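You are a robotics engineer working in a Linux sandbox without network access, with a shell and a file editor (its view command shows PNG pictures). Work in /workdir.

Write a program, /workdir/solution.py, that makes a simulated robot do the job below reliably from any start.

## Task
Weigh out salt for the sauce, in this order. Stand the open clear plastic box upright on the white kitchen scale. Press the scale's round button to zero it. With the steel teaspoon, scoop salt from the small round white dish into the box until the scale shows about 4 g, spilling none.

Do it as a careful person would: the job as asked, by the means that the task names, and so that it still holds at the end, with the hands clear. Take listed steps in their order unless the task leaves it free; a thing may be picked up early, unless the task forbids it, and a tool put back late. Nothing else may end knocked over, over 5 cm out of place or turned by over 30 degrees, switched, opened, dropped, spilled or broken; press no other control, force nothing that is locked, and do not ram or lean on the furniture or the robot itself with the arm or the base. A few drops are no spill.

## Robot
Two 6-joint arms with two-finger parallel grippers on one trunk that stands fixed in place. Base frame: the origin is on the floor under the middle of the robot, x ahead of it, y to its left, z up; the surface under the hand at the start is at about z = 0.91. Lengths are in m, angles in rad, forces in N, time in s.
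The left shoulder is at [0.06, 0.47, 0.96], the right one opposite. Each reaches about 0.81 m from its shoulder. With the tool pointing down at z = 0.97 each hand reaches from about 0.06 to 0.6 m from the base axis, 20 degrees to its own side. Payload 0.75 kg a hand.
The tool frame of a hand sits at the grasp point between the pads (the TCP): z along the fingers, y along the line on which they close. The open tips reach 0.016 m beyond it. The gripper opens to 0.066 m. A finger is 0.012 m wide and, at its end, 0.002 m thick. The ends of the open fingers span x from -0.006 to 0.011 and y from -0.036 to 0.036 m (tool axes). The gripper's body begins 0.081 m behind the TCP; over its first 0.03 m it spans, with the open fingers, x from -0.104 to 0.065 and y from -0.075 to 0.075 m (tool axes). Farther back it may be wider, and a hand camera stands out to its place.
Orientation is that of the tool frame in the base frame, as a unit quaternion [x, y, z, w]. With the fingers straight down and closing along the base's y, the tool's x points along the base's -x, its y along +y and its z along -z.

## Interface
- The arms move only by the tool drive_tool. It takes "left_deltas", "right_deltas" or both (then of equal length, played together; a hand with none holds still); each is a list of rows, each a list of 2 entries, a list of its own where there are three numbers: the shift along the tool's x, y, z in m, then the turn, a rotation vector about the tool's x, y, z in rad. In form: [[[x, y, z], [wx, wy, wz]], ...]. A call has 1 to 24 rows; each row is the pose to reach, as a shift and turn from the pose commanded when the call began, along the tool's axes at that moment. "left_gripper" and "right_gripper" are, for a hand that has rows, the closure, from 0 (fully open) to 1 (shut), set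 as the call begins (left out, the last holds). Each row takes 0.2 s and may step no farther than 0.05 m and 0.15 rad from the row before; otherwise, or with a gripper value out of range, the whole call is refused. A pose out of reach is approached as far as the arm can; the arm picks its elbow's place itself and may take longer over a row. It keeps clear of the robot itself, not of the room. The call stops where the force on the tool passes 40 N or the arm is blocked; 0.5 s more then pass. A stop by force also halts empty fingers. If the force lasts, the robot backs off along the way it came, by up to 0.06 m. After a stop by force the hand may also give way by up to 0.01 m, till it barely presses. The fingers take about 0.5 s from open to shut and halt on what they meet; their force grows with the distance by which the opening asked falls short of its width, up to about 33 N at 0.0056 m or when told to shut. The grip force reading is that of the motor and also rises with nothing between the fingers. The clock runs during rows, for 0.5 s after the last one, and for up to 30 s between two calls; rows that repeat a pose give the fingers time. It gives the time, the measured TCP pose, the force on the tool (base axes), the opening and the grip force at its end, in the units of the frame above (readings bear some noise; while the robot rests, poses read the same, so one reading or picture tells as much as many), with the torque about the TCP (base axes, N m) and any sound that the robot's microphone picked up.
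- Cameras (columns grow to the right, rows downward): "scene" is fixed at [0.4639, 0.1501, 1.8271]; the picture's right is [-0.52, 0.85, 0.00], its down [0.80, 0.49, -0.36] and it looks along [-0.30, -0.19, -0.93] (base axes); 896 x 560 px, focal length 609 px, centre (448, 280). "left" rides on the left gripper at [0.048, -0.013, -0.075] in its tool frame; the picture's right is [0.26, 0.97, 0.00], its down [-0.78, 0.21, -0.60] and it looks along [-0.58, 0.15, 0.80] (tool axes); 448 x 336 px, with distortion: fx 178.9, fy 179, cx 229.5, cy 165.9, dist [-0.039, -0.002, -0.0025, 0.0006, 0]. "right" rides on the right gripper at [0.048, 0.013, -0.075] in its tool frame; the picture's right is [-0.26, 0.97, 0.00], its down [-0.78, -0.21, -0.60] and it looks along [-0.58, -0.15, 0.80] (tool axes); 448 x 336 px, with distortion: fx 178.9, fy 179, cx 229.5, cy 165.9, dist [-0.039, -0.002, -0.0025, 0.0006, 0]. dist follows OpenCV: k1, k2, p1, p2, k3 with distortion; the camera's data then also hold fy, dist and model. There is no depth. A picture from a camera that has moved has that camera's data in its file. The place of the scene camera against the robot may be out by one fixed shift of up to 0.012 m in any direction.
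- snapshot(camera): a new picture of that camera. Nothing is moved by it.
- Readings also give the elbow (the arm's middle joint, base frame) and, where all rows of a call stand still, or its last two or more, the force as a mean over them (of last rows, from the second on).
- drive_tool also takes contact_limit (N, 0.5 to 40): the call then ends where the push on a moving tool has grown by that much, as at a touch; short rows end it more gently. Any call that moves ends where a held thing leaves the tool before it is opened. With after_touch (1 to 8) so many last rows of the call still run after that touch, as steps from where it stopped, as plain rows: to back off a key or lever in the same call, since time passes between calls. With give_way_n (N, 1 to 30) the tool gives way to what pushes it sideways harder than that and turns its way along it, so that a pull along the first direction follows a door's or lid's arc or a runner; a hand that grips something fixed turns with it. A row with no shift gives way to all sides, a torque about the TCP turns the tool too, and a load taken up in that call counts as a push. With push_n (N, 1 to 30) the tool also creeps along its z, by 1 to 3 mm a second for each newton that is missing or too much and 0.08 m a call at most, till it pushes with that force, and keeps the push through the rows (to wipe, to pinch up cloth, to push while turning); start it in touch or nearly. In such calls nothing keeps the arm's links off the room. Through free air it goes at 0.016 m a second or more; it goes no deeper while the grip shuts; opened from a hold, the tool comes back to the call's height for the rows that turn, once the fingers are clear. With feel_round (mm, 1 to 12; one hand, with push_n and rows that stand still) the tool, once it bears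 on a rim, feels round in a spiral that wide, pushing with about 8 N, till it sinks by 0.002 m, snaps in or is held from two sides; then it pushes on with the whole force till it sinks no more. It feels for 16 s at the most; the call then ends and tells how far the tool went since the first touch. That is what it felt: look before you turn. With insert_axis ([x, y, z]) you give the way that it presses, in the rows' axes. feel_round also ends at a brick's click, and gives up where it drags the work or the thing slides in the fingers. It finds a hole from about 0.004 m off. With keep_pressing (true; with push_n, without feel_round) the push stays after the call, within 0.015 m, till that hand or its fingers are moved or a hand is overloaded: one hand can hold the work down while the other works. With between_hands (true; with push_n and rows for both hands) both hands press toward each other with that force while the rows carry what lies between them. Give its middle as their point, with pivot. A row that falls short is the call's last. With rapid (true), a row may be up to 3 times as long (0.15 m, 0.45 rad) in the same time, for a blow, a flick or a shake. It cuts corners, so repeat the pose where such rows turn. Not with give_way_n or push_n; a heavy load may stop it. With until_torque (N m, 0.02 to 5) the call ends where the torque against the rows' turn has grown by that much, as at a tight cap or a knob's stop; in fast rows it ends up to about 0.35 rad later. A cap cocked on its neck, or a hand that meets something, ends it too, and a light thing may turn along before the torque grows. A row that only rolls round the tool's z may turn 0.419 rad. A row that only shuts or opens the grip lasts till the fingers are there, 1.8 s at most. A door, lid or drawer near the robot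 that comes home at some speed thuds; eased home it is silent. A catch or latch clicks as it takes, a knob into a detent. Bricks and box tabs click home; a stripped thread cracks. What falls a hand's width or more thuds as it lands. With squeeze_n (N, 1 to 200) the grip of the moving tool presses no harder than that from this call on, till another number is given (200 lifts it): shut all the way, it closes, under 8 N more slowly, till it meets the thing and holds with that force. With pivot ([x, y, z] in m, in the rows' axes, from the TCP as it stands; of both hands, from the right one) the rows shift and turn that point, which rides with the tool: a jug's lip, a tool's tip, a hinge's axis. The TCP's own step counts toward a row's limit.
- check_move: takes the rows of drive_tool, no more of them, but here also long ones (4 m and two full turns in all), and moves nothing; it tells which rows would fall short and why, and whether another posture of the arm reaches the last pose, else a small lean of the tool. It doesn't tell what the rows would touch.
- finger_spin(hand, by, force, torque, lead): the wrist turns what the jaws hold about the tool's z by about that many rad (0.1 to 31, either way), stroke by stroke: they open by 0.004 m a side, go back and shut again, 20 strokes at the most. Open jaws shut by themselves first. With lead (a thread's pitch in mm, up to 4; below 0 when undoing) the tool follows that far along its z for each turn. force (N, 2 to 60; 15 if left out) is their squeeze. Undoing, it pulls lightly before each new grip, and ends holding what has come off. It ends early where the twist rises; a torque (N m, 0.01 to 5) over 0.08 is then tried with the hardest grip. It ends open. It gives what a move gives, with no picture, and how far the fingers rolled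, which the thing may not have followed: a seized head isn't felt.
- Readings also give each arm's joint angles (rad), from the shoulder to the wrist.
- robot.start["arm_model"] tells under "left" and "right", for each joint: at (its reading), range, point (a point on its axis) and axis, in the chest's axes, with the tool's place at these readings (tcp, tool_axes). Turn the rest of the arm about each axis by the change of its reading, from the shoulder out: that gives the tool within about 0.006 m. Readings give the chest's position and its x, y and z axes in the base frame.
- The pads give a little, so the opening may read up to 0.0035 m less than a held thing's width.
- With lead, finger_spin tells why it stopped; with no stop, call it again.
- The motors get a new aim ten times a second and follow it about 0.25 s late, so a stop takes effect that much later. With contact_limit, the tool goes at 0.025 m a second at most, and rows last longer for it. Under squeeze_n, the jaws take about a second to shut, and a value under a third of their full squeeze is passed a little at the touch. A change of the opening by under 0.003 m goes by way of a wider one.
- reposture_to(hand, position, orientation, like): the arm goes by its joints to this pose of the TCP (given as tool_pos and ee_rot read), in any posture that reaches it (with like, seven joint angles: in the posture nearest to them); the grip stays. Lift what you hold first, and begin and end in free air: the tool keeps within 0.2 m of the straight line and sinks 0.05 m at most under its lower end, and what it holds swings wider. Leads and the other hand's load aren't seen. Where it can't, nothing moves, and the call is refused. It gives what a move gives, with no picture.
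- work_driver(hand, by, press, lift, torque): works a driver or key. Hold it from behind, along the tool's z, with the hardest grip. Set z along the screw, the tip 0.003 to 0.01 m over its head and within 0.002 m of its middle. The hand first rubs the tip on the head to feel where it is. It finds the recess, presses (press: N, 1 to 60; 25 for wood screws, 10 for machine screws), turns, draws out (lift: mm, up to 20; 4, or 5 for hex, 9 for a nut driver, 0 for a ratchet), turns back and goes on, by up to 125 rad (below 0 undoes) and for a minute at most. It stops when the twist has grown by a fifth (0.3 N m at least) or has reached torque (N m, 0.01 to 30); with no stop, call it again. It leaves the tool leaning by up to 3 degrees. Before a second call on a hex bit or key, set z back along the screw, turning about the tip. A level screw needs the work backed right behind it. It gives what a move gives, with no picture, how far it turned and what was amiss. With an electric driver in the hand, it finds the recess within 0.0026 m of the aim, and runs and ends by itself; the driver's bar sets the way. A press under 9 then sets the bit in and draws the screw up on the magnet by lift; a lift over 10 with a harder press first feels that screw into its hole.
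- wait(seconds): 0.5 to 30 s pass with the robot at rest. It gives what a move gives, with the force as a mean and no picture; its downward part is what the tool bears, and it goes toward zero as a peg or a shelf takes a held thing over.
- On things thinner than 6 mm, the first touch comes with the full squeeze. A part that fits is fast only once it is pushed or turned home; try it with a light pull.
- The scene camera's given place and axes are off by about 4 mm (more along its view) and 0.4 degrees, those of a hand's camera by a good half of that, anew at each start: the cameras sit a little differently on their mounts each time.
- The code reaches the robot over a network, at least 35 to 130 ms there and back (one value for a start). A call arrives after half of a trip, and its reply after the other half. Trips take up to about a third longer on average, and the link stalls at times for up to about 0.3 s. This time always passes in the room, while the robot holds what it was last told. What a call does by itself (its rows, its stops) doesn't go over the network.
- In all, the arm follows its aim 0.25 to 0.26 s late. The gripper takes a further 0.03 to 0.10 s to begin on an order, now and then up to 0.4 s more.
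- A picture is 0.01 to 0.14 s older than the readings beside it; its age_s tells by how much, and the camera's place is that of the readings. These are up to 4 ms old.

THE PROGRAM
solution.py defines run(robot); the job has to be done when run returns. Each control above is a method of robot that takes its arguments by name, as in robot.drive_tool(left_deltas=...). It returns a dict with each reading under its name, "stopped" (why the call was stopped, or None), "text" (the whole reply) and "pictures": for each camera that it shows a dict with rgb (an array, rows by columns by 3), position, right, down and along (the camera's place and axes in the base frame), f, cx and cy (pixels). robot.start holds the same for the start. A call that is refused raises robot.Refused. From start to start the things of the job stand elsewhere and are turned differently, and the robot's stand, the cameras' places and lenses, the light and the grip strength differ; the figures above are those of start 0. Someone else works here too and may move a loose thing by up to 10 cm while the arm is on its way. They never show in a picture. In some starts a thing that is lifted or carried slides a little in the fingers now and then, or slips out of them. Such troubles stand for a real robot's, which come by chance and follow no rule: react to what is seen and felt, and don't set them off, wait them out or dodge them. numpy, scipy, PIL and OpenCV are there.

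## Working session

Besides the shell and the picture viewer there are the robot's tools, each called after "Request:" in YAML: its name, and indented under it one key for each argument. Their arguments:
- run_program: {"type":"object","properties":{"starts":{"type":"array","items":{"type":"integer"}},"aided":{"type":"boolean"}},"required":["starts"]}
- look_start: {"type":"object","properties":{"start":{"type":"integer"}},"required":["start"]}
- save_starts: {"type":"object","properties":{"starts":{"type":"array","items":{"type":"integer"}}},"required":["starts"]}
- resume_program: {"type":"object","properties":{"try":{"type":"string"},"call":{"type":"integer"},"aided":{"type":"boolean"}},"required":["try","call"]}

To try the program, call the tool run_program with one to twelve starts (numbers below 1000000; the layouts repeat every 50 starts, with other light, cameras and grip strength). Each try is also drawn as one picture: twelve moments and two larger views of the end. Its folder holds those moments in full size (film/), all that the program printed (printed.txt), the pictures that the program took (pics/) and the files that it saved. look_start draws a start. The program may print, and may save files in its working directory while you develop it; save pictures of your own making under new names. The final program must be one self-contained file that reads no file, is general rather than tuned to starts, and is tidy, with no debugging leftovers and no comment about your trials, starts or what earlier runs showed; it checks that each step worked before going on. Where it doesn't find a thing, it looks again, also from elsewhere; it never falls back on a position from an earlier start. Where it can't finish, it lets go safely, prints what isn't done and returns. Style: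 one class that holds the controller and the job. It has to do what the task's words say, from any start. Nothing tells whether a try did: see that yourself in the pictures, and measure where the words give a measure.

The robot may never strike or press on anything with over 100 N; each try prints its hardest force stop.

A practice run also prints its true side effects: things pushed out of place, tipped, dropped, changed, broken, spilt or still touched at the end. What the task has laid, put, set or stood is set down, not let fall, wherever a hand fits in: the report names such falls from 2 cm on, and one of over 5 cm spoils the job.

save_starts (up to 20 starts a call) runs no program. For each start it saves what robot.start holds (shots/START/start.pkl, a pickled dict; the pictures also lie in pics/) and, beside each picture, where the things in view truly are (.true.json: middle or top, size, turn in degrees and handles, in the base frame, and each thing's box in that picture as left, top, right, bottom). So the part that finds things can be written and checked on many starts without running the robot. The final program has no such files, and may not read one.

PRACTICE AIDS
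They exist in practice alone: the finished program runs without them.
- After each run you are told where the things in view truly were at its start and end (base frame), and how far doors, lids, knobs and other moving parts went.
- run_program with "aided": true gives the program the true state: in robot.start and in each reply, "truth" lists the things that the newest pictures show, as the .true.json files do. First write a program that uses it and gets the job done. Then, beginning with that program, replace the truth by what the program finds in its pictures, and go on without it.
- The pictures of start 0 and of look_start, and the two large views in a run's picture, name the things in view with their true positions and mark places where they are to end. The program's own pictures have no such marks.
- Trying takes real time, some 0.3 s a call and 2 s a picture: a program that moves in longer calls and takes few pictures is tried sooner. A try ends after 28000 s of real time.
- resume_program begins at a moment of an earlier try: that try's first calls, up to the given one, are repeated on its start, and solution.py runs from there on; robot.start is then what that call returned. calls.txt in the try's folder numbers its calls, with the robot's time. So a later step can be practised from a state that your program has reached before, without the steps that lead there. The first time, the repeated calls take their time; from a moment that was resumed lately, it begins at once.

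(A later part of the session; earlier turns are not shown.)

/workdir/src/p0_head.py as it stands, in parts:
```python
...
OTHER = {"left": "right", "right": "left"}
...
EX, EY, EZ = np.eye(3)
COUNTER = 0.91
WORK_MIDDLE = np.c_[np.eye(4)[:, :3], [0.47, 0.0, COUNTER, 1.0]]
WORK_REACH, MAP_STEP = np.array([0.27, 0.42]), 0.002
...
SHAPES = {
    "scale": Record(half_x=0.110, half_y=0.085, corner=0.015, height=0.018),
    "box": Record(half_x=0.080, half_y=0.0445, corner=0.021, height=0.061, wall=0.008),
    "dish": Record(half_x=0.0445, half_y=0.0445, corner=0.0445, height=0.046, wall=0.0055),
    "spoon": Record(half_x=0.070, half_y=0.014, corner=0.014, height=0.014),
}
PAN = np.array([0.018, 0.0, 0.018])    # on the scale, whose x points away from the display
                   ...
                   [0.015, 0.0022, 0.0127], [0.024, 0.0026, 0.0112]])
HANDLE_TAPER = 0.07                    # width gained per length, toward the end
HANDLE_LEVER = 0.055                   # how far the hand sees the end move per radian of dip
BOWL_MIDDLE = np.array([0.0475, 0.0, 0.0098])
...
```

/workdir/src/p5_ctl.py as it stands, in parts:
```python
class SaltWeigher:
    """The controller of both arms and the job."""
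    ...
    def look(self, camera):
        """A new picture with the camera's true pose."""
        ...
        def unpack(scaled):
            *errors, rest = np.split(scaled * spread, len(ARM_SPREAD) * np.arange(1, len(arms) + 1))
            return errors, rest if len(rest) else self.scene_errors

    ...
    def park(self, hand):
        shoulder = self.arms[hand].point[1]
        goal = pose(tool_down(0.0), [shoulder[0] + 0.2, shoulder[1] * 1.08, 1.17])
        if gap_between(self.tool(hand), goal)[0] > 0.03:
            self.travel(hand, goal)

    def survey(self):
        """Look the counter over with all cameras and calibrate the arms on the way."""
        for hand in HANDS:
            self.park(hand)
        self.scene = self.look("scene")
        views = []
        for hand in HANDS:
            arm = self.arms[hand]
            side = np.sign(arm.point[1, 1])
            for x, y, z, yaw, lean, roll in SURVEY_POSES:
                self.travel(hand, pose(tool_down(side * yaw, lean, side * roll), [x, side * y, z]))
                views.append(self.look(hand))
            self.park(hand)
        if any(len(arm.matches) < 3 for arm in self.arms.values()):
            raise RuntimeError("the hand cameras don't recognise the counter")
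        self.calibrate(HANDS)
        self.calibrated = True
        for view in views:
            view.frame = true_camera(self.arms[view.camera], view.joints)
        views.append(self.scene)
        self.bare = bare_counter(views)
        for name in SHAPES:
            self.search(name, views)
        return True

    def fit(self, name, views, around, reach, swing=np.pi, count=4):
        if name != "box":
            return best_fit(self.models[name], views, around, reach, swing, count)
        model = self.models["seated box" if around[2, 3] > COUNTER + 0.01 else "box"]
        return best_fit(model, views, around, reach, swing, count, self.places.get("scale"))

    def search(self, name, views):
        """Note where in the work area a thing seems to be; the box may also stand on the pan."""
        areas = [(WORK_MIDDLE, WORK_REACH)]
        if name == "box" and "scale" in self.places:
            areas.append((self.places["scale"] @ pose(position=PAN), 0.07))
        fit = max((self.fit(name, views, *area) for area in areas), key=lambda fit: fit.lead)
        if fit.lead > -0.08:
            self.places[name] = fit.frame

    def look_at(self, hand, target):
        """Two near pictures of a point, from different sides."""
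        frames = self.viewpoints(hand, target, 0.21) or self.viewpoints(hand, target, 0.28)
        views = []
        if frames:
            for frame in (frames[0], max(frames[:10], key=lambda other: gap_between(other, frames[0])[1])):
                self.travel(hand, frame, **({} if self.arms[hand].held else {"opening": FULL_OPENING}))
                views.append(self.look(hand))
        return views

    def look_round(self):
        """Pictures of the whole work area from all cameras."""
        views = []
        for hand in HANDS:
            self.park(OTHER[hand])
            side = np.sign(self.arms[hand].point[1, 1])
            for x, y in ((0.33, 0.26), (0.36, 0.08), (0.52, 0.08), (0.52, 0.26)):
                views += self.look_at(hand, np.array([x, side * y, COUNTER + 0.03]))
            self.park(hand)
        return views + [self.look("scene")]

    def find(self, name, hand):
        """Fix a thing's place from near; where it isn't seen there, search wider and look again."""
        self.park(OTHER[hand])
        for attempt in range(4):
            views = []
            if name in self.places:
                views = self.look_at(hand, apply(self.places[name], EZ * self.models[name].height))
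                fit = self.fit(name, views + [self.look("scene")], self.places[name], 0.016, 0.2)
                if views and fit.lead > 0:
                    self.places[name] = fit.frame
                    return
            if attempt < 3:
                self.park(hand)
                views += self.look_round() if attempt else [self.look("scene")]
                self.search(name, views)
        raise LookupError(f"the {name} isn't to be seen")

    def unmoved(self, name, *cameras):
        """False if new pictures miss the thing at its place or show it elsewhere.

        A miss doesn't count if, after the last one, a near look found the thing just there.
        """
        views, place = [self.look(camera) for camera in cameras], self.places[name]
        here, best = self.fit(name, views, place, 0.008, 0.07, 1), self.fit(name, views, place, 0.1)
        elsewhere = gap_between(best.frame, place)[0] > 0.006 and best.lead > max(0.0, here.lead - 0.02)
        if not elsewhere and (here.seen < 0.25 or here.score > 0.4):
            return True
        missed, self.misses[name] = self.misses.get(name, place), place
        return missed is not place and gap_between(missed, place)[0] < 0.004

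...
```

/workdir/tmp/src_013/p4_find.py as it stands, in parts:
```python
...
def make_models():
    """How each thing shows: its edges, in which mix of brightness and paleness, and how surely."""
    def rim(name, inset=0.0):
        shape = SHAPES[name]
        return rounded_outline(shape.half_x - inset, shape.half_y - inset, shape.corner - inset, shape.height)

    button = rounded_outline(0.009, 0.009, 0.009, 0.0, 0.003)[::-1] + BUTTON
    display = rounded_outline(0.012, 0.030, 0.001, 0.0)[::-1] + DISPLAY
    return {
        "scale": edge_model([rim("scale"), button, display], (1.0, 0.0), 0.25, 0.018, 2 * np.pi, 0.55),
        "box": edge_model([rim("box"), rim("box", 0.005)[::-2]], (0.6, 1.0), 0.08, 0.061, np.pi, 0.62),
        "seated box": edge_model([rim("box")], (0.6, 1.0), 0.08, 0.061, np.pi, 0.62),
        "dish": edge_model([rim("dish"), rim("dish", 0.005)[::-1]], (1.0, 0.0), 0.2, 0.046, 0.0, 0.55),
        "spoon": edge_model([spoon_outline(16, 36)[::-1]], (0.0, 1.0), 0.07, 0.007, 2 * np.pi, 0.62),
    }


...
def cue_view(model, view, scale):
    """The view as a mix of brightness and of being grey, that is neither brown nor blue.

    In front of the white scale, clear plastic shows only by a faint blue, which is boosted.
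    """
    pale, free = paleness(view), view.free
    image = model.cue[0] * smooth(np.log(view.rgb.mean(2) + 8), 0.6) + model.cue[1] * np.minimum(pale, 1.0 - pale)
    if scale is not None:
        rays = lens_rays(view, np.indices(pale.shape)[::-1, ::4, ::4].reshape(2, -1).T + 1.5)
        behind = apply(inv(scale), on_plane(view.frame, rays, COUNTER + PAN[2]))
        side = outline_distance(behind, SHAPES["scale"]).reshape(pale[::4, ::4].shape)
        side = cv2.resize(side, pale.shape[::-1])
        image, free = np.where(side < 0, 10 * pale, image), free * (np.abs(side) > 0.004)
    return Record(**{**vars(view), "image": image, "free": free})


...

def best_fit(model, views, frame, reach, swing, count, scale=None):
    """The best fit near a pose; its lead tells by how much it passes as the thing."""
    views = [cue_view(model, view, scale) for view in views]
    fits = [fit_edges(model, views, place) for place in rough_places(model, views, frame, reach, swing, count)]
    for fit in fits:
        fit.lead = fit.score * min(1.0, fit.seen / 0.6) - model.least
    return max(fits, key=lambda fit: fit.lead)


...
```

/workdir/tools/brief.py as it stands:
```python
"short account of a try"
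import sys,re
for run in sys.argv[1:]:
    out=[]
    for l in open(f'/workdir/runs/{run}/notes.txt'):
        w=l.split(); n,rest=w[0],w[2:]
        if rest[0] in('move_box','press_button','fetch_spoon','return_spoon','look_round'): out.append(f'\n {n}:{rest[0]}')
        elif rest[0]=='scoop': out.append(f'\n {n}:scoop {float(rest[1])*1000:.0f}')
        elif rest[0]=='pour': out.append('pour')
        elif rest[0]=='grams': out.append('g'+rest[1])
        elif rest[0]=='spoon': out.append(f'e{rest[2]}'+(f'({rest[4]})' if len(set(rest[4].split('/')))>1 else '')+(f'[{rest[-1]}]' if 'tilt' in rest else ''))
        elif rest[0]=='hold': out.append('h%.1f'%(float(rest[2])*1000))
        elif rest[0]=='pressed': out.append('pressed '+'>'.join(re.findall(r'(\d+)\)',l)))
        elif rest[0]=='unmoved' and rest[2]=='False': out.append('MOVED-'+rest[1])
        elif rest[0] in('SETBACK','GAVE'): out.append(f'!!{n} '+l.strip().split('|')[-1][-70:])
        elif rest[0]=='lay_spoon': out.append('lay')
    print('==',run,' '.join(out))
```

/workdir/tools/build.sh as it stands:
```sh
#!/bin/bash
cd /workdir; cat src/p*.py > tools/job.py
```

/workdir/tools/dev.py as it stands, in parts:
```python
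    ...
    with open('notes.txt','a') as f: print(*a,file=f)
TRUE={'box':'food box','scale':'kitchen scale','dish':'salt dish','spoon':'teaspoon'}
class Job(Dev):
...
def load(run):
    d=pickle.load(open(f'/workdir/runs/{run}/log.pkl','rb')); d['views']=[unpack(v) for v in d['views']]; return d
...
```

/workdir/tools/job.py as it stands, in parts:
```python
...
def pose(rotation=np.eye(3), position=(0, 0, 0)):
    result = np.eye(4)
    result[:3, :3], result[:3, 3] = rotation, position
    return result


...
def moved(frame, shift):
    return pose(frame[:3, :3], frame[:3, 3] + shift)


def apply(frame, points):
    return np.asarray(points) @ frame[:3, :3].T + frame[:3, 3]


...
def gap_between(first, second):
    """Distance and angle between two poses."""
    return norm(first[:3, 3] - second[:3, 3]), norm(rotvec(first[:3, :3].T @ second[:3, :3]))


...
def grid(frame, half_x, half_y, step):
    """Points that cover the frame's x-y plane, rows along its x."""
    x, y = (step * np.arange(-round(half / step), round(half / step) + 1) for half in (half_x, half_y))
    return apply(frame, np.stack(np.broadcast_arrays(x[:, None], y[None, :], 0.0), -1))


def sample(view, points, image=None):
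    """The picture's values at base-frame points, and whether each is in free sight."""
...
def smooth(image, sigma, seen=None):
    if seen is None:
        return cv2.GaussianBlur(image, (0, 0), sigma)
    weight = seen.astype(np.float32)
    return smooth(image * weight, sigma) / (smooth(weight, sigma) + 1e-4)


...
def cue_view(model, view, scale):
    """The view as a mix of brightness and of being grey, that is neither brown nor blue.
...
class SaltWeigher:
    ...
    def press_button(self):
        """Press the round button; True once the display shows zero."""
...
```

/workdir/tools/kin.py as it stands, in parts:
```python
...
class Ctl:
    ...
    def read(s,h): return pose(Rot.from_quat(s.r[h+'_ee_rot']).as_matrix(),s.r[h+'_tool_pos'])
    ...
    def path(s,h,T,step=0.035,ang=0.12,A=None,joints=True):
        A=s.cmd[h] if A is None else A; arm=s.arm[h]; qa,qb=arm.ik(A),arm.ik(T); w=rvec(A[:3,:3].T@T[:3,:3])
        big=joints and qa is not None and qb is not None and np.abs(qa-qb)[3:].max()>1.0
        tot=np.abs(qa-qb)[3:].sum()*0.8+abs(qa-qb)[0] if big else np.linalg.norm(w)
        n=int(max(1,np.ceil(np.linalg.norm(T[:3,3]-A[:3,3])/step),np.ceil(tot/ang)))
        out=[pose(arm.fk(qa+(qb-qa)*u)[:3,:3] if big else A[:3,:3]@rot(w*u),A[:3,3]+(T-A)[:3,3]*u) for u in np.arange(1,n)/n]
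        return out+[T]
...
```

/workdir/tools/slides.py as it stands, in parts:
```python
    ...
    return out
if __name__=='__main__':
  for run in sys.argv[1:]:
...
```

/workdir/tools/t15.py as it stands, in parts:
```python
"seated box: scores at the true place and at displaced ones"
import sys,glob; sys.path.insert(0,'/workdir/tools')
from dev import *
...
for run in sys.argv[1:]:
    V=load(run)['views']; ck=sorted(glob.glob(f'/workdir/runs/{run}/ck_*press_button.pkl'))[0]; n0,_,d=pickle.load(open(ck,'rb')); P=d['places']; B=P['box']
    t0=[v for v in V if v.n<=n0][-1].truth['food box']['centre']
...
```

```bash
cd /workdir && ls runs/015*; python3 tools/brief.py $(ls runs | grep ^015) | cut -c1-330 | head -120
```

```text
runs/015_start1:
calls.txt
ck_104_fetch_spoon.pkl
ck_136_fetch_spoon.pkl
ck_156_add_salt.pkl
ck_204_add_salt.pkl
ck_231_move_box.pkl
ck_279_add_salt.pkl
ck_289_fetch_spoon.pkl
ck_324_add_salt.pkl
ck_33_move_box.pkl
ck_370_add_salt.pkl
ck_394_add_salt.pkl
ck_402_return_spoon.pkl
ck_70_press_button.pkl
ck_82_add_salt.pkl
ck_91_fetch_spoon.pkl
film
film.png
log.pkl
notes.txt
pics
printed.txt
solution.py

runs/015_start17:
calls.txt
ck_102_fetch_spoon.pkl
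ck_125_add_salt.pkl
ck_126_move_box.pkl
ck_184_add_salt.pkl
ck_185_move_box.pkl
ck_227_add_salt.pkl
ck_234_move_box.pkl
ck_248_return_spoon.pkl
ck_271_move_box.pkl
ck_33_move_box.pkl
ck_72_press_button.pkl
ck_73_move_box.pkl
ck_94_add_salt.pkl
film
film.png
log.pkl
notes.txt
pics
printed.txt
solution.py

runs/015_start18:
calls.txt
ck_119_fetch_spoon.pkl
ck_141_add_salt.pkl
ck_167_move_box.pkl
ck_180_add_salt.pkl
ck_188_fetch_spoon.pkl
ck_216_add_salt.pkl
ck_261_add_salt.pkl
ck_287_add_salt.pkl
ck_295_return_spoon.pkl
ck_324_return_spoon.pkl
ck_33_move_box.pkl
ck_356_return_spoon.pkl
ck_74_press_button.pkl
ck_87_add_salt.pkl
ck_95_fetch_spoon.pkl
film
film.png
log.pkl
notes.txt
pics
printed.txt
solution.py

runs/015_start25:
calls.txt
ck_118_add_salt.pkl
ck_135_add_salt.pkl
ck_149_fetch_spoon.pkl
ck_175_add_salt.pkl
ck_180_add_salt.pkl
ck_188_fetch_spoon.pkl
ck_278_return_spoon.pkl
ck_33_move_box.pkl
ck_377_return_spoon.pkl
ck_73_press_button.pkl
ck_85_add_salt.pkl
ck_93_fetch_spoon.pkl
film
film.png
log.pkl
notes.txt
pics
printed.txt
solution.py

runs/015_start30:
calls.txt
ck_103_fetch_spoon.pkl
ck_136_fetch_spoon.pkl
ck_161_add_salt.pkl
ck_162_move_box.pkl
ck_218_add_salt.pkl
ck_263_add_salt.pkl
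ck_308_add_salt.pkl
ck_33_move_box.pkl
ck_351_add_salt.pkl
ck_353_return_spoon.pkl
ck_391_return_spoon.pkl
ck_70_press_button.pkl
ck_71_move_box.pkl
ck_94_add_salt.pkl
film
film.png
log.pkl
notes.txt
pics
printed.txt
solution.py

runs/015_start8:
calls.txt
ck_101_add_salt.pkl
ck_109_fetch_spoon.pkl
ck_140_fetch_spoon.pkl
ck_167_add_salt.pkl
ck_172_add_salt.pkl
ck_180_fetch_spoon.pkl
ck_211_fetch_spoon.pkl
ck_222_fetch_spoon.pkl
ck_257_fetch_spoon.pkl
ck_292_fetch_spoon.pkl
ck_321_fetch_spoon.pkl
ck_33_move_box.pkl
ck_343_add_salt.pkl
ck_391_add_salt.pkl
ck_392_move_box.pkl
ck_435_add_salt.pkl
ck_444_return_spoon.pkl
ck_456_return_spoon.pkl
ck_461_return_spoon.pkl
ck_466_return_spoon.pkl
ck_471_return_spoon.pkl
ck_476_return_spoon.pkl
ck_481_return_spoon.pkl
ck_486_return_spoon.pkl
ck_77_press_button.pkl
ck_78_move_box.pkl
film
film.png
log.pkl
notes.txt
pics
printed.txt
solution.py
== 015_start1 
 33:move_box h2.8 h2.7 h2.7 g80 
 70:press_button g0 g0 
 91:fetch_spoon MOVED-spoon !!103  RuntimeError: the spoon was moved 
 104:fetch_spoon pressed 13>13 h6.8 h6.8 lay h6.8 
 136:fetch_spoon pressed 13>5 h6.5 h6.5 g0 
 160:scoop 15 e2.1[16/15] e2.7[28/28] e0.6[4/3] e0.6[3/1] pour e1.5[2/1] g0 g2 g2 g2 g2 g2 g2 g2 g2 g2 g2 
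 206:scoop 13 e8.7(6.1/6.5)[27/21] e8.7(6.1/6.5)[33/28] e6.6(6.0/6.5)[5/4] e6.3(6.0/6.5)[8/1] pour MOVED-box 
 231:move_box h2.9 h2.7 h2.7 g2 !!279  RuntimeError: the box was moved g2 
 289:fetch_spoon lay h5.7 pressed 0>5 h6.8 h6.8 g2 
 328:scoop 13 e-0.3[15/13] e0.3[29/28] e-0.9[5/2] e-0.9[5/1] pour e0.3[6/2] g2 g2 g2 g2 g2 g3 g3 g3 g3 g3 g3 
 372:scoop 11 e-1.5(6.3/6.8)[22/12] e-0.3(6.3/6.8)[38/29] e-6.9(6.3/6.8)[4/8] e-6.9(6.3/6.8)[10/1] pour e-6.9(6.3/6.8)[12/0] g4 g4 
 402:return_spoon lay h6.3 g4
== 015_start17 
 33:move_box h2.4 h2.5 h2.5 g80 
 72:press_button MOVED-box 
 73:move_box g80 g0 g0 
 102:fetch_spoon pressed 0>0 h6.6 h6.6 MOVED-box 
 126:move_box g0 g0 
 141:scoop 15 e0.0[16/14] e0.9[30/29] e-5.1[4/6] e-4.8[3/1] pour e-5.7[3/1] g0 g0 g0 g0 g0 g3 g2 g2 g3 g3 MOVED-box 
 185:move_box g3 g3 
 199:scoop 11 e-4.5[18/16] e-3.9[30/29] e-9.9(6.7/6.6)[4/6] e-9.3(6.7/6.6)[3/1] pour e-10.2(6.7/6.6)[3/1] g3 g3 g4 MOVED-box 
 234:move_box g4 g4 
 248:return_spoon lay h6.7 g4 MOVED-box MOVED-box 
 271:move_box g4 g4
== 015_start18 
 33:move_box h2.7 h2.6 h2.6 g80 
 74:press_button g0 g0 
 95:fetch_spoon pressed 0>0 h6.1 h6.1 lay h6.1 
 119:fetch_spoon pressed 0>5 h6.7 h6.7 g0 
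 144:scoop 15 e-1.5[16/13] e-0.3(6.3/6.7)[33/29] e-4.2(6.3/6.7)[3/4] e-4.5(6.3/6.7)[6/1] pour MOVED-box 
 167:move_box g0 !!180  RuntimeError: the box was moved g0 
 188:fetch_spoon lay h6.2 pressed 0>5 h6.6 h6.6 g0 
 219:scoop 15 e-1.2[16/13] e0.3[31/29] e-2.1[3/2] e-1.8[4/0] pour e-2.1[4/0] g0 g0 g0 g0 g0 g3 g3 g3 g3 g3 g3 
 263:scoop 11 e-3.6(6.1/6.6)[21/13] e-2.4(6.1/6.6)[36/29] e-7.8(6.1/6.6)[4/6] e-7.5(6.1/6.6)[9/0] pour e-7.5(6.1/6.6)[9/0] g11 g4 
 295:return_spoon lay h6.1 pressed 0>13 h5.4 h5.4 lay !!322 e held thing left the tool; the commanded pose is now the measured one 
 324:return_spoon pressed 0>5 h5.9 h5.9 lay h5.9 
 356:return_spoon g4
== 015_start25 
 33:move_box h2.5 h2.8 h2.5 g80 
 73:press_button g0 g0 
 93:fetch_spoon pressed 0>0 h6.8 h6.8 g0 
 121:scoop 15 e2.1(6.4/6.8)[23/17] e6.0(6.4/6.8)[34/33] e-8.4(6.4/6.8)[8/15] e-10.2(6.4/6.8)[5/1] pour !!134  RuntimeError: the spoon can't be emptied into the box g0 
 149:fetch_spoon lay h6.1 pressed 0>0 h6.7 h6.7 g0 
 178:scoop 15 !!179 e held thing left the tool; the commanded pose is now the measured one g0 
 188:fetch_spoon 
 201:look_round 
 242:look_round !!278  LookupError: the spoon isn't to be seen !!278  LookupError: the spoon isn't to be seen 
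 278:return_spoon 
 281:look_round 
 317:look_round pressed 13>13 h5.4 h5.3 lay h5.4 
 377:return_spoon
== 015_start30 
 33:move_box h2.7 h2.5 h2.5 g80 
 70:press_button MOVED-box 
 71:move_box g80 g0 g0 
 103:fetch_spoon pressed 0>0 h6.0 h6.0 lay h6.0 
 136:fetch_spoon pressed 0>5 h6.6 h6.6 MOVED-box 
 162:move_box g0 g0 
 177:scoop 15 e0.3[15/13] e1.5[29/29] e0.3[6/3] e0.0[5/2] pour e-0.9[5/1] g0 g0 g0 g0 g0 g0 g0 g0 g0 g0 g0 
 220:scoop 16 e-0.6[17/14] e1.5[30/30] e-1.2[5/4] e-0.9[5/1] pour e-1.2[5/0] g0 g2 g2 g2 g2 g2 g2 g2 g2 g2 g2 
 265:scoop 13 e-0.6[18/15] e0.3[30/29] e-0.6[5/2] e-1.2[5/2] pour e-0.9[5/1] g2 g2 g2 g3 g3 g3 g3 g3 g3 g3 g3 
 310:scoop 11 e-0.3[17/15] e-0.3[30/28] e-1.5[5/3] e-1.5[5/1] pour e-0.9[6/1] g3 g3 g3 g3 g3 g3 g3 g3 g3 g4 g4 
 353:return_spoon lay h6.6 pressed 5>5 h5.6 h5.6 lay h5.6 
 391:return_spoon g4
== 015_start8 
 33:move_box h2.4 h2.4 h2.4 g80 
 77:press_button MOVED-box 
 78:move_box g80 g0 g0 
 109:fetch_spoon pressed 0>0 h5.6 h5.6 lay h5.5 
 140:fetch_spoon pressed 3>5 h6.4 h6.4 g0 
 170:scoop 15 !!171 e held thing left the tool; the commanded pose is now the measured one g0 
 180:fetch_spoon pressed 18>5 h6.4 h6.4 lay h6.4 
 211:fetch_spoon MOVED-spoon !!221  RuntimeError: the spoon was moved 
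 222:fetch_spoon pressed 5>18 h5.6 !!256 e held thing left the tool; the commanded pose is now the measured one 
 257:fetch_spoon pressed 13>13 h1.8 h1.7 lay h1.7 
 292:fetch_spoon pressed 13>13 h5.3 h1.6 lay h1.6 
 321:fetch_spoon pressed 5>3 h6.5 h6.5 g0 
 346:scoop 15 e0.6[14/14] e1.2[28/28] e-3.0[5/5] e-2.7[2/1] pour e-2.1[3/1] g0 g0 g0 g0 g0 g0 g0 g0 g2 g2 MOVED-box 
 392:move_box g2 g2 
 406:scoop 13 e-5.1(6.3/6.5)[19/11] e-4.8(6.3/6.5)[36/28] e-7.5(6.2/6.5)[4/4] e-8.7(6.2/6.5)[7/2] pour e-8.4(6.2/6.5)[10/1] g3 g3 g3 g4 g4 
 444:return_spoon lay h5.6 !!456  RuntimeError: no grasp moves the spoon to where it is needed 
 456:return_spoon !!461  RuntimeError: no grasp moves the spoon to where it is needed 
 461:return_spoon !!466  RuntimeError: no grasp moves the spoon to where it is needed 
 466:return_spoon !!471  RuntimeError: no grasp moves the spoon to where it is needed 
 471:return_spoon !!476  RuntimeError: no grasp moves the spoon to where it is needed 
 476:return_spoon !!481  RuntimeError: no grasp moves the spoon to where it is needed 
 481:return_spoon !!486  RuntimeError: no grasp moves the spoon to where it is needed 
 486:return_spoon !!491  RuntimeError: no grasp moves the spoon to where it is needed !!491  LookupError: no grasp moves the spoon to where it is needed g4
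```

```bash
cd /workdir && cp -r src tmp/src_015 && python3 - <<'EOF'
import re
def sub(path, old, new):
    s=open(path).read(); assert s.count(old)==1,(path,old,s.count(old)); open(path,'w').write(s.replace(old,new))
# in-hand estimate
sub('src/p0_head.py','HANDLE_LEVER = 0.055 ','HANDLE_LEVER = 0.064 ')
sub('src/p0_head.py','HANDLE_TAPER = 0.07 ','HANDLE_FLAT = -0.055                   # where it lies flat on the counter\nHANDLE_TAPER = 0.07 ')
# glare
sub('src/p4_find.py','''    In front of the white scale, clear plastic shows only by a faint blue, which is boosted.
''','''    In front of the white scale, clear plastic shows only by a faint blue, which is boosted,
    and not at all where the scale glares.
''')
sub('src/p4_find.py','''        image, free = np.where(side < 0, 10 * pale, image), free * (np.abs(side) > 0.004)
''','''        glare = cv2.dilate(smooth(view.rgb.max(2), 1.5), np.ones((5, 5))) > 243
        image, free = np.where(side < 0, 10 * pale, image), free * (np.abs(side) > 0.004) * ~glare
''')
sub('src/p4_find.py','''def best_fit(model, views, frame, reach, swing, count, scale=None):
    """The best fit near a pose; its lead tells by how much it passes as the thing."""
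''','''def ranked_fits(model, views, frame, reach, swing, count, scale=None):
    """Fits near a pose, best first; the lead of each tells by how much it passes as the thing."""
''')
sub('src/p4_find.py','    return max(fits, key=lambda fit: fit.lead)\n','    return sorted(fits, key=lambda fit: -fit.lead)\n')
sub('src/p4_find.py','0.07, 0.007, 2 * np.pi, 0.62)','0.07, 0.007, 2 * np.pi, 0.55)')
sub('src/p5_ctl.py','''        for name in SHAPES:
            self.search(name, views)
        return True

    def fit(self, name, views, around, reach, swing=np.pi, count=4):
        if name != "box":
            return best_fit(self.models[name], views, around, reach, swing, count)
        model = self.models["seated box" if around[2, 3] > COUNTER + 0.01 else "box"]
        return best_fit(model, views, around, reach, swing, count, self.places.get("scale"))

    def search(self, name, views):
        """Note where in the work area a thing seems to be; the box may also stand on the pan."""
        areas = [(WORK_MIDDLE, WORK_REACH)]
        if name == "box" and "scale" in self.places:
            areas.append((self.places["scale"] @ pose(position=PAN), 0.07))
        fit = max((self.fit(name, views, *area) for area in areas), key=lambda fit: fit.lead)
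        if fit.lead > -0.08:
            self.places[name] = fit.frame
''','''        for name in SHAPES:
            self.search(name, views)
        return True

    def fits(self, name, views, around, reach, swing=np.pi, count=4):
        if name != "box":
            return ranked_fits(self.models[name], views, around, reach, swing, count)
        model = self.models["seated box" if around[2, 3] > COUNTER + 0.01 else "box"]
        return ranked_fits(model, views, around, reach, swing, count, self.places.get("scale"))

    def fit(self, *arguments):
        return self.fits(*arguments)[0]

    def search(self, name, views):
        """The places where a thing may be, best first, which is noted; the box may stand on the pan."""
        fits, places = self.fits(name, views, WORK_MIDDLE, WORK_REACH, np.pi, 12), []
        if name == "box" and "scale" in self.places:
            fits += self.fits(name, views, self.places["scale"] @ pose(position=PAN), 0.07)
        for fit in sorted(fits, key=lambda fit: -fit.lead):
            if fit.lead > -0.15 and all(gap_between(fit.frame, place)[0] > 0.03 for place in places):
                places.append(fit.frame)
        if places:
            self.places[name] = places[0]
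        return places[:3]
''')
sub('src/p5_ctl.py','''        """Pictures of the whole work area from all cameras."""''','''        """Pictures of the whole work area from both hands' cameras."""''')
sub('src/p5_ctl.py','''        return views + [self.look("scene")]

    def find(self, name, hand):
        """Fix a thing's place from near; where it isn't seen there, search wider and look again."""
        self.park(OTHER[hand])
        for attempt in range(4):
            views = []
            if name in self.places:
                views = self.look_at(hand, apply(self.places[name], EZ * self.models[name].height))
                fit = self.fit(name, views + [self.look("scene")], self.places[name], 0.016, 0.2)
                if views and fit.lead > 0:
                    self.places[name] = fit.frame
                    return
            if attempt < 3:
                self.park(hand)
                views += self.look_round() if attempt else [self.look("scene")]
                self.search(name, views)
        raise LookupError(f"the {name} isn't to be seen")
''','''        return views

    def find(self, name, hand):
        """Fix a thing's place from near; where it isn't seen there, search wider and look again."""
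        self.park(OTHER[hand])
        places, views = [self.places[name]] if name in self.places else [], []
        for attempt in range(4):
            if attempt:
                self.park(hand)
                places = self.search(name, views + [self.look("scene")] if attempt % 2 else self.look_round())
            for place in places:
                near = self.look_at(hand, apply(place, EZ * self.models[name].height))
                for chosen in (near + [self.look("scene")], near) if near else ():
                    fit = self.fit(name, chosen, place, 0.016, 0.2)
                    if fit.lead > 0:
                        self.places[name] = fit.frame
                        return
                views += near
        raise LookupError(f"the {name} isn't to be seen")
''')
sub('src/p5_ctl.py','best.lead > max(0.0, here.lead - 0.02)','best.lead > max(0.0, here.lead + 0.04)')
EOF
tools/build.sh; cat > tools/t16.py <<'EOF'
"replay: the box check on the pan, and near fits of the seated box"
import sys,glob; sys.path.insert(0,'/workdir/tools')
from dev import *
class R: pass
def blank(run):
    ck=sorted(glob.glob(f'/workdir/runs/{run}/ck_*press_button.pkl'))[0]; n0,_,d=pickle.load(open(ck,'rb'))
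    j=SaltWeigher.__new__(SaltWeigher); j.__dict__.update(d); j.models=make_models(); return n0,j
def one(run):
    V=load(run)['views']; n0,j=blank(run); B=j.places['box']; out=run
    t0=[v for v in V if v.n<=n0][-1].truth['food box']['centre']
    i=[i for i,v in enumerate(V) if v.n<=n0 and v.tag=='find box'][-3:]
    for vs in ([V[k] for k in i],[V[k] for k in i[:2]]):
        f=j.fit('box',vs,B,.016,.2); out+='  near %.2f/%.2f d%.1f'%(f.score,f.seen,1000*gap_between(f.frame,B)[0])
    out+='\n   '
    for v in [v for v in V if v.camera=='scene' and v.n>n0 and v.tag in('press_button','add_salt','pour','')][:9]:
        here,best=j.fit('box',[v],B,.008,.07,1),j.fit('box',[v],B,.1)
        out+=' [m%.0f %.2f/%.2f'%(1000*norm(np.subtract(v.truth['food box']['centre'],t0)),here.score,here.seen)+(' else %.2f/%.2f d%.0f]'%(best.score,best.seen,1000*gap_between(best.frame,B)[0]) if gap_between(best.frame,B)[0]>.006 else ']')
    return out
if __name__=='__main__':
    from multiprocessing import Pool
    for o in Pool(6).map(one,sys.argv[1:]): print(o)
EOF
nproc; time python3 tools/t16.py $(ls runs | grep -E '^01[35]')
```

```text
2
Still running in the background as job /tmp/bash_jobs.1000/387dc1119bdc (pid 4873).
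```

```bash
cd /workdir; cat /tmp/bash_jobs.1000/387dc1119bdc/stdout; cat /tmp/bash_jobs.1000/387dc1119bdc/stderr | tail; cat /tmp/bash_jobs.1000/387dc1119bdc/rc; ps aux | grep t16 | head; free -g
```

```text
2
agent     5033  0.0  0.0   4320  2680 ?        S    23:01   0:00 grep t16
               total        used        free      shared  buff/cache   available
Mem:               3           0           3           0           0           3
Swap:              0           0           0cat: /tmp/bash_jobs.1000/387dc1119bdc/rc: No such file or directory
```

```bash
cd /workdir; kill -- -$(cat /tmp/bash_jobs.1000/387dc1119bdc/pid); sleep 1; python3 - <<'EOF'
s=open('tools/t16.py').read()
s=s.replace("V=load(run)['views']","V=pickle.load(open(f'/workdir/runs/{run}/log.pkl','rb'))['views']")
s=s.replace("[V[k] for k in i],[V[k] for k in i[:2]]","[unpack(V[k]) for k in i],[unpack(V[k]) for k in i[:2]]")
s=s.replace("        here,best=","        v=unpack(v); here,best=")
s=s.replace("    from multiprocessing import Pool\n    for o in Pool(6).map(one,sys.argv[1:]): print(o)","    for r in sys.argv[1:]: print(one(r),flush=True)")
open('tools/t16.py','w').write(s)
EOF
time timeout 500 python3 tools/t16.py $(ls runs | grep -E '^01[35]')
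```

```text
013_start0  near 0.92/1.00 d0.0  near 0.91/0.97 d0.9
    [m0 0.90/0.94] [m0 0.88/0.66] [m0 0.88/0.94] [m0 0.94/0.71] [m0 0.94/0.71] [m0 0.94/0.71] [m0 0.93/0.71] [m0 0.93/0.71] [m0 0.93/0.71]
013_start1  near 0.92/1.00 d0.0  near 0.90/0.98 d0.7
    [m0 0.88/0.94] [m0 0.92/0.68] [m0 0.89/0.92] [m0 0.90/0.71] [m0 0.92/0.72] [m0 0.91/0.71] [m0 0.91/0.71] [m0 0.93/0.71] [m0 0.92/0.74]
013_start3  near 0.74/1.00 d0.2  near 0.74/1.00 d0.4
    [m0 0.88/0.77] [m0 0.94/0.57] [m0 0.85/0.77] [m0 0.66/0.94]
013_start6  near 0.91/1.00 d0.0  near 0.89/0.98 d1.8
    [m0 0.87/0.95] [m0 0.92/0.68] [m0 0.89/0.95] [m0 0.93/0.78] [m0 0.93/0.78]
015_start1  near 0.91/1.00 d0.0  near 0.91/0.98 d0.4
    [m0 0.90/0.91] [m0 0.91/0.66] [m0 0.91/0.91] [m0 0.89/0.91] [m0 0.91/0.69] [m0 0.92/0.71] [m59 0.14/0.75 else 0.93/0.95 d60] [m2 0.89/0.94] [m2 0.89/0.94]
015_start17  near 0.82/1.00 d1.3  near 0.89/0.98 d1.5
    [m0 0.79/0.65] [m0 0.88/0.60] [m0 0.80/0.65] [m0 0.77/0.63] [m0 0.85/0.65] [m0 0.83/0.65] [m0 0.85/0.65] [m0 0.80/0.65] [m0 0.81/0.65]
015_start18  near 0.79/1.00 d0.1  near 0.81/1.00 d0.3
    [m0 0.77/0.55] [m0 0.76/0.42 else 0.52/0.65 d20] [m0 0.74/0.55] [m0 0.76/0.68] [m0 0.78/0.46 else 0.63/0.62 d25] [m0 0.47/0.82] [m0 0.74/0.68] [m0 0.79/0.49] [m2 0.75/0.65]
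015_start25  near 0.93/1.00 d0.0  near 0.92/0.98 d2.0
    [m0 0.91/0.94] [m0 0.93/0.71] [m0 0.92/0.94] [m0 0.91/0.94] [m0 0.89/0.94] [m0 0.91/0.94] [m0 0.92/0.94]
015_start30  near 0.82/0.98 d1.0  near 0.87/0.98 d0.4
    [m0 0.91/0.55] [m0 0.63/0.46 else 0.65/0.68 d128] [m0 0.55/0.71 else 0.76/0.69 d11] [m0 0.92/0.52 else 0.74/0.71 d11] [m0 0.59/0.77 else 0.72/0.75 d11] [m0 0.59/0.80 else 0.70/0.77 d11] [m0 0.93/0.52 else 0.69/0.75 d11] [m0 0.71/0.75 else 0.71/0.75 d11] [m0 0.93/0.52 else 0.68/0.75 d11]
015_start8  near 0.91/0.97 d0.1  near 0.91/0.97 d0.1
    [m0 0.79/0.43 else 0.59/0.65 d29] [m0 0.83/0.15 else 0.61/0.65 d82] [m0 0.85/0.43 else 0.55/0.72 d115] [m0 0.80/0.43 else 0.58/0.72 d114] [m0 0.85/0.43 else 0.59/0.72 d114] [m0 0.61/0.69 else 0.59/0.72 d114] [m0 0.84/0.49] [m0 0.78/0.43 else 0.67/0.72 d117] [m0 0.83/0.42 else 0.64/0.74 d86]
real	0m39.368s
user	0m27.201s
sys	0m2.197s
```

```bash
cd /workdir; cat > tools/t17.py <<'EOF'
import sys; sys.path.insert(0,'/workdir/tools')
from t16 import *
rows=[]
for run,ks in (('015_start30',(0,1,2,4)),('015_start18',(0,1,5,7)),('015_start8',(0,1,5,6))):
    V=pickle.load(open(f'/workdir/runs/{run}/log.pkl','rb'))['views']; n0,j=blank(run); B=j.places['box']
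    S=[v for v in V if v.camera=='scene' and v.n>n0 and v.tag in('press_button','add_salt','pour','')]
    row=[]
    for k in ks:
        v=unpack(S[k]); c=cue_view(j.models['seated box'],v,j.places['scale']); P=grid(moved(B,EZ*.061),.11,.075,.0008)
        a,_=sample(v,P); b,seen=sample(c,P,c.image); b=np.repeat(((b+.2)*200).clip(0,255)[...,None],3,2); b[~seen]*=[1,.3,.3]
        row.append(np.hstack([a,b]))
    rows.append(np.hstack(row))
cv2.imwrite('tmp/t17.png',np.vstack(rows).astype(np.uint8)[...,::-1])
EOF
python3 tools/t17.py
```

```text
(no output)
```

View /workdir/tmp/t17.png

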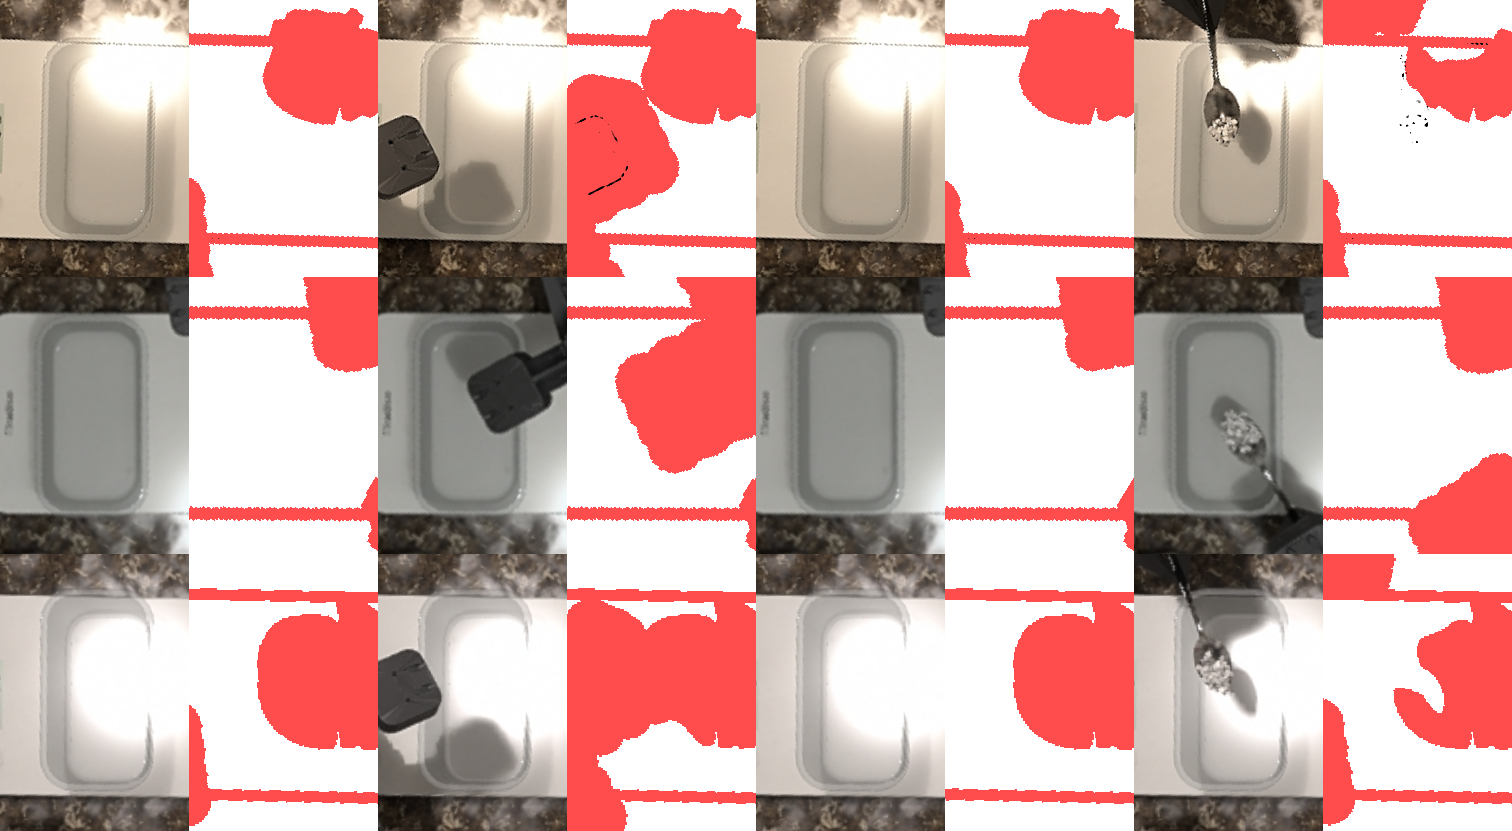

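```bash
cd /workdir && cat > tools/ed.py <<'EOF'
def sub(path, old, new):
    path='/workdir/src/'+[f for f in __import__('os').listdir('/workdir/src') if f.startswith(path)][0]
    s=open(path).read(); assert s.count(old)==1,(path,old,s.count(old)); open(path,'w').write(s.replace(old,new))
EOF
python3 - <<'EOF'
import sys; sys.path.insert(0,'tools')
from ed import sub
sub('p5','here, best = self.fit(name, views, place, 0.008, 0.07, 1), self.fit(name, views, place, 0.1)','here, best = self.fit(name, views, place, 0.002, 0.0, 1), self.fit(name, views, place, 0.1)')
sub('p5','best.lead > max(0.0, here.lead + 0.04)','best.lead > 0 and best.score > here.score + 0.05')
EOF
tools/build.sh; sed -i 's/B,.008,.07,1/B,.002,0.,1/' tools/t16.py; timeout 500 python3 tools/t16.py 013_start3 015_start17 015_start18 015_start30 015_start8
```

```text
013_start3  near 0.74/1.00 d0.2  near 0.74/1.00 d0.4
    [m0 0.88/0.77] [m0 0.95/0.55] [m0 0.85/0.77] [m0 0.60/0.95]
015_start17  near 0.82/1.00 d1.3  near 0.89/0.98 d1.5
    [m0 0.79/0.65] [m0 0.88/0.60] [m0 0.80/0.65] [m0 0.77/0.63] [m0 0.85/0.65] [m0 0.83/0.65] [m0 0.85/0.65] [m0 0.80/0.65] [m0 0.81/0.65]
015_start18  near 0.79/1.00 d0.1  near 0.81/1.00 d0.3
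    [m0 0.77/0.55] [m0 0.76/0.42 else 0.52/0.65 d20] [m0 0.75/0.57] [m0 0.76/0.68] [m0 0.77/0.46 else 0.63/0.62 d25] [m0 0.79/0.58] [m0 0.74/0.65] [m0 0.79/0.49] [m2 0.75/0.65]
015_start30  near 0.82/0.98 d1.0  near 0.87/0.98 d0.4
    [m0 0.91/0.55] [m0 0.93/0.26 else 0.65/0.68 d128] [m0 0.93/0.52 else 0.76/0.69 d11] [m0 0.92/0.52 else 0.74/0.71 d11] [m0 0.94/0.52 else 0.72/0.75 d11] [m0 0.92/0.52 else 0.70/0.77 d11] [m0 0.93/0.52 else 0.69/0.75 d11] [m0 0.94/0.52 else 0.71/0.75 d11] [m0 0.93/0.52 else 0.68/0.75 d11]
015_start8  near 0.91/0.97 d0.1  near 0.91/0.97 d0.1
    [m0 0.81/0.66 else 0.59/0.65 d29] [m0 0.84/0.32 else 0.61/0.65 d82] [m0 0.81/0.40 else 0.55/0.72 d115] [m0 0.80/0.43 else 0.58/0.72 d114] [m0 0.81/0.66 else 0.59/0.72 d114] [m0 0.81/0.66 else 0.59/0.72 d114] [m0 0.86/0.62] [m0 0.78/0.40 else 0.67/0.72 d117] [m0 0.81/0.63 else 0.64/0.74 d86]
```

```bash
cd /workdir && for n in spoon dish scale box; do echo $n; grep -h "fit $n 0.008" runs/01[2-5]*/notes.txt | awk '{printf "%s/%s ", $7,$9}' | tr ' ' '\n' | sort | head -24 | tr '\n' ' '; echo; done; echo near; for n in spoon dish scale box; do echo $n; grep -h "fit $n 0.016" runs/01[2-5]*/notes.txt | awk '{printf "%s/%s ", $7,$9}' | tr ' ' '\n' | sort | head -20 | tr '\n' ' '; echo; done
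```

```text
spoon
0.15/1.00 0.18/0.96 0.30/1.00 0.31/1.00 0.32/0.96 0.36/1.00 0.51/1.00 0.52/1.00 0.55/1.00 0.60/0.97 0.61/1.00 0.65/1.00 0.67/0.75 0.69/0.97 0.69/1.00 0.70/0.97 0.73/1.00 0.73/1.00 0.73/1.00 0.75/0.91 0.78/0.94 0.78/1.00 0.81/0.71 0.81/0.76 
dish
0.77/1.00 0.78/1.00 0.78/1.00 0.79/1.00 0.81/1.00 0.82/1.00 0.83/1.00 0.83/1.00 0.83/1.00 0.83/1.00 0.84/0.62 0.84/0.85 0.84/0.99 0.84/1.00 0.88/1.00 0.88/1.00 0.89/0.82 0.90/0.97 0.91/1.00 0.92/0.61 0.92/0.64 0.92/0.65 0.92/0.76 0.93/0.62 
scale
0.71/0.63 0.76/0.89 0.83/0.64 0.83/0.64 0.84/0.55 0.86/0.51 0.86/0.87 0.86/0.88 0.88/0.85 0.89/0.57 0.89/0.57 0.89/0.57 0.89/0.69 0.90/0.61 0.90/0.81 0.90/0.86 0.91/0.59 0.91/0.83 0.91/0.88 0.92/0.87 0.92/0.88 
box
0.14/0.75 0.36/0.65 0.37/0.95 0.38/0.94 0.39/0.68 0.40/0.78 0.43/0.68 0.43/0.69 0.43/0.80 0.45/0.83 0.45/0.92 0.45/0.94 0.46/0.68 0.46/0.92 0.47/0.82 0.47/0.95 0.51/0.85 0.51/0.86 0.51/0.94 0.51/0.95 0.52/0.92 0.52/0.94 0.52/0.95 0.53/0.92 
near
spoon
0.12/1.00 0.14/1.00 0.14/1.00 0.15/1.00 0.18/1.00 0.18/1.00 0.18/1.00 0.19/1.00 0.20/1.00 0.20/1.00 0.20/1.00 0.21/1.00 0.30/0.25 0.30/0.25 0.30/0.25 0.30/0.25 0.54/1.00 0.54/1.00 0.56/1.00 0.72/1.00 
dish
0.74/1.00 0.77/1.00 0.85/1.00 0.87/1.00 0.87/1.00 0.88/1.00 0.89/1.00 0.89/1.00 0.89/1.00 0.89/1.00 0.89/1.00 0.90/1.00 0.90/1.00 0.91/1.00 0.91/1.00 0.91/1.00 0.92/1.00 
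scale
0.77/0.99 0.78/0.98 0.79/0.98 0.84/0.99 0.84/1.00 0.84/1.00 0.85/1.00 0.86/0.93 0.87/0.93 0.87/0.96 0.88/0.84 0.88/0.93 0.88/0.97 0.88/0.97 0.89/0.94 0.90/0.92 0.90/0.93 0.90/0.97 0.91/0.82 0.91/0.92 
box
0.25/1.00 0.74/1.00 0.75/1.00 0.76/1.00 0.78/1.00 0.79/1.00 0.80/1.00 0.82/0.98 0.83/1.00 0.84/0.98 0.84/1.00 0.85/1.00 0.85/1.00 0.86/0.98 0.87/0.98 0.87/0.98 0.87/1.00 0.88/1.00 0.88/1.00 0.88/1.00 
```

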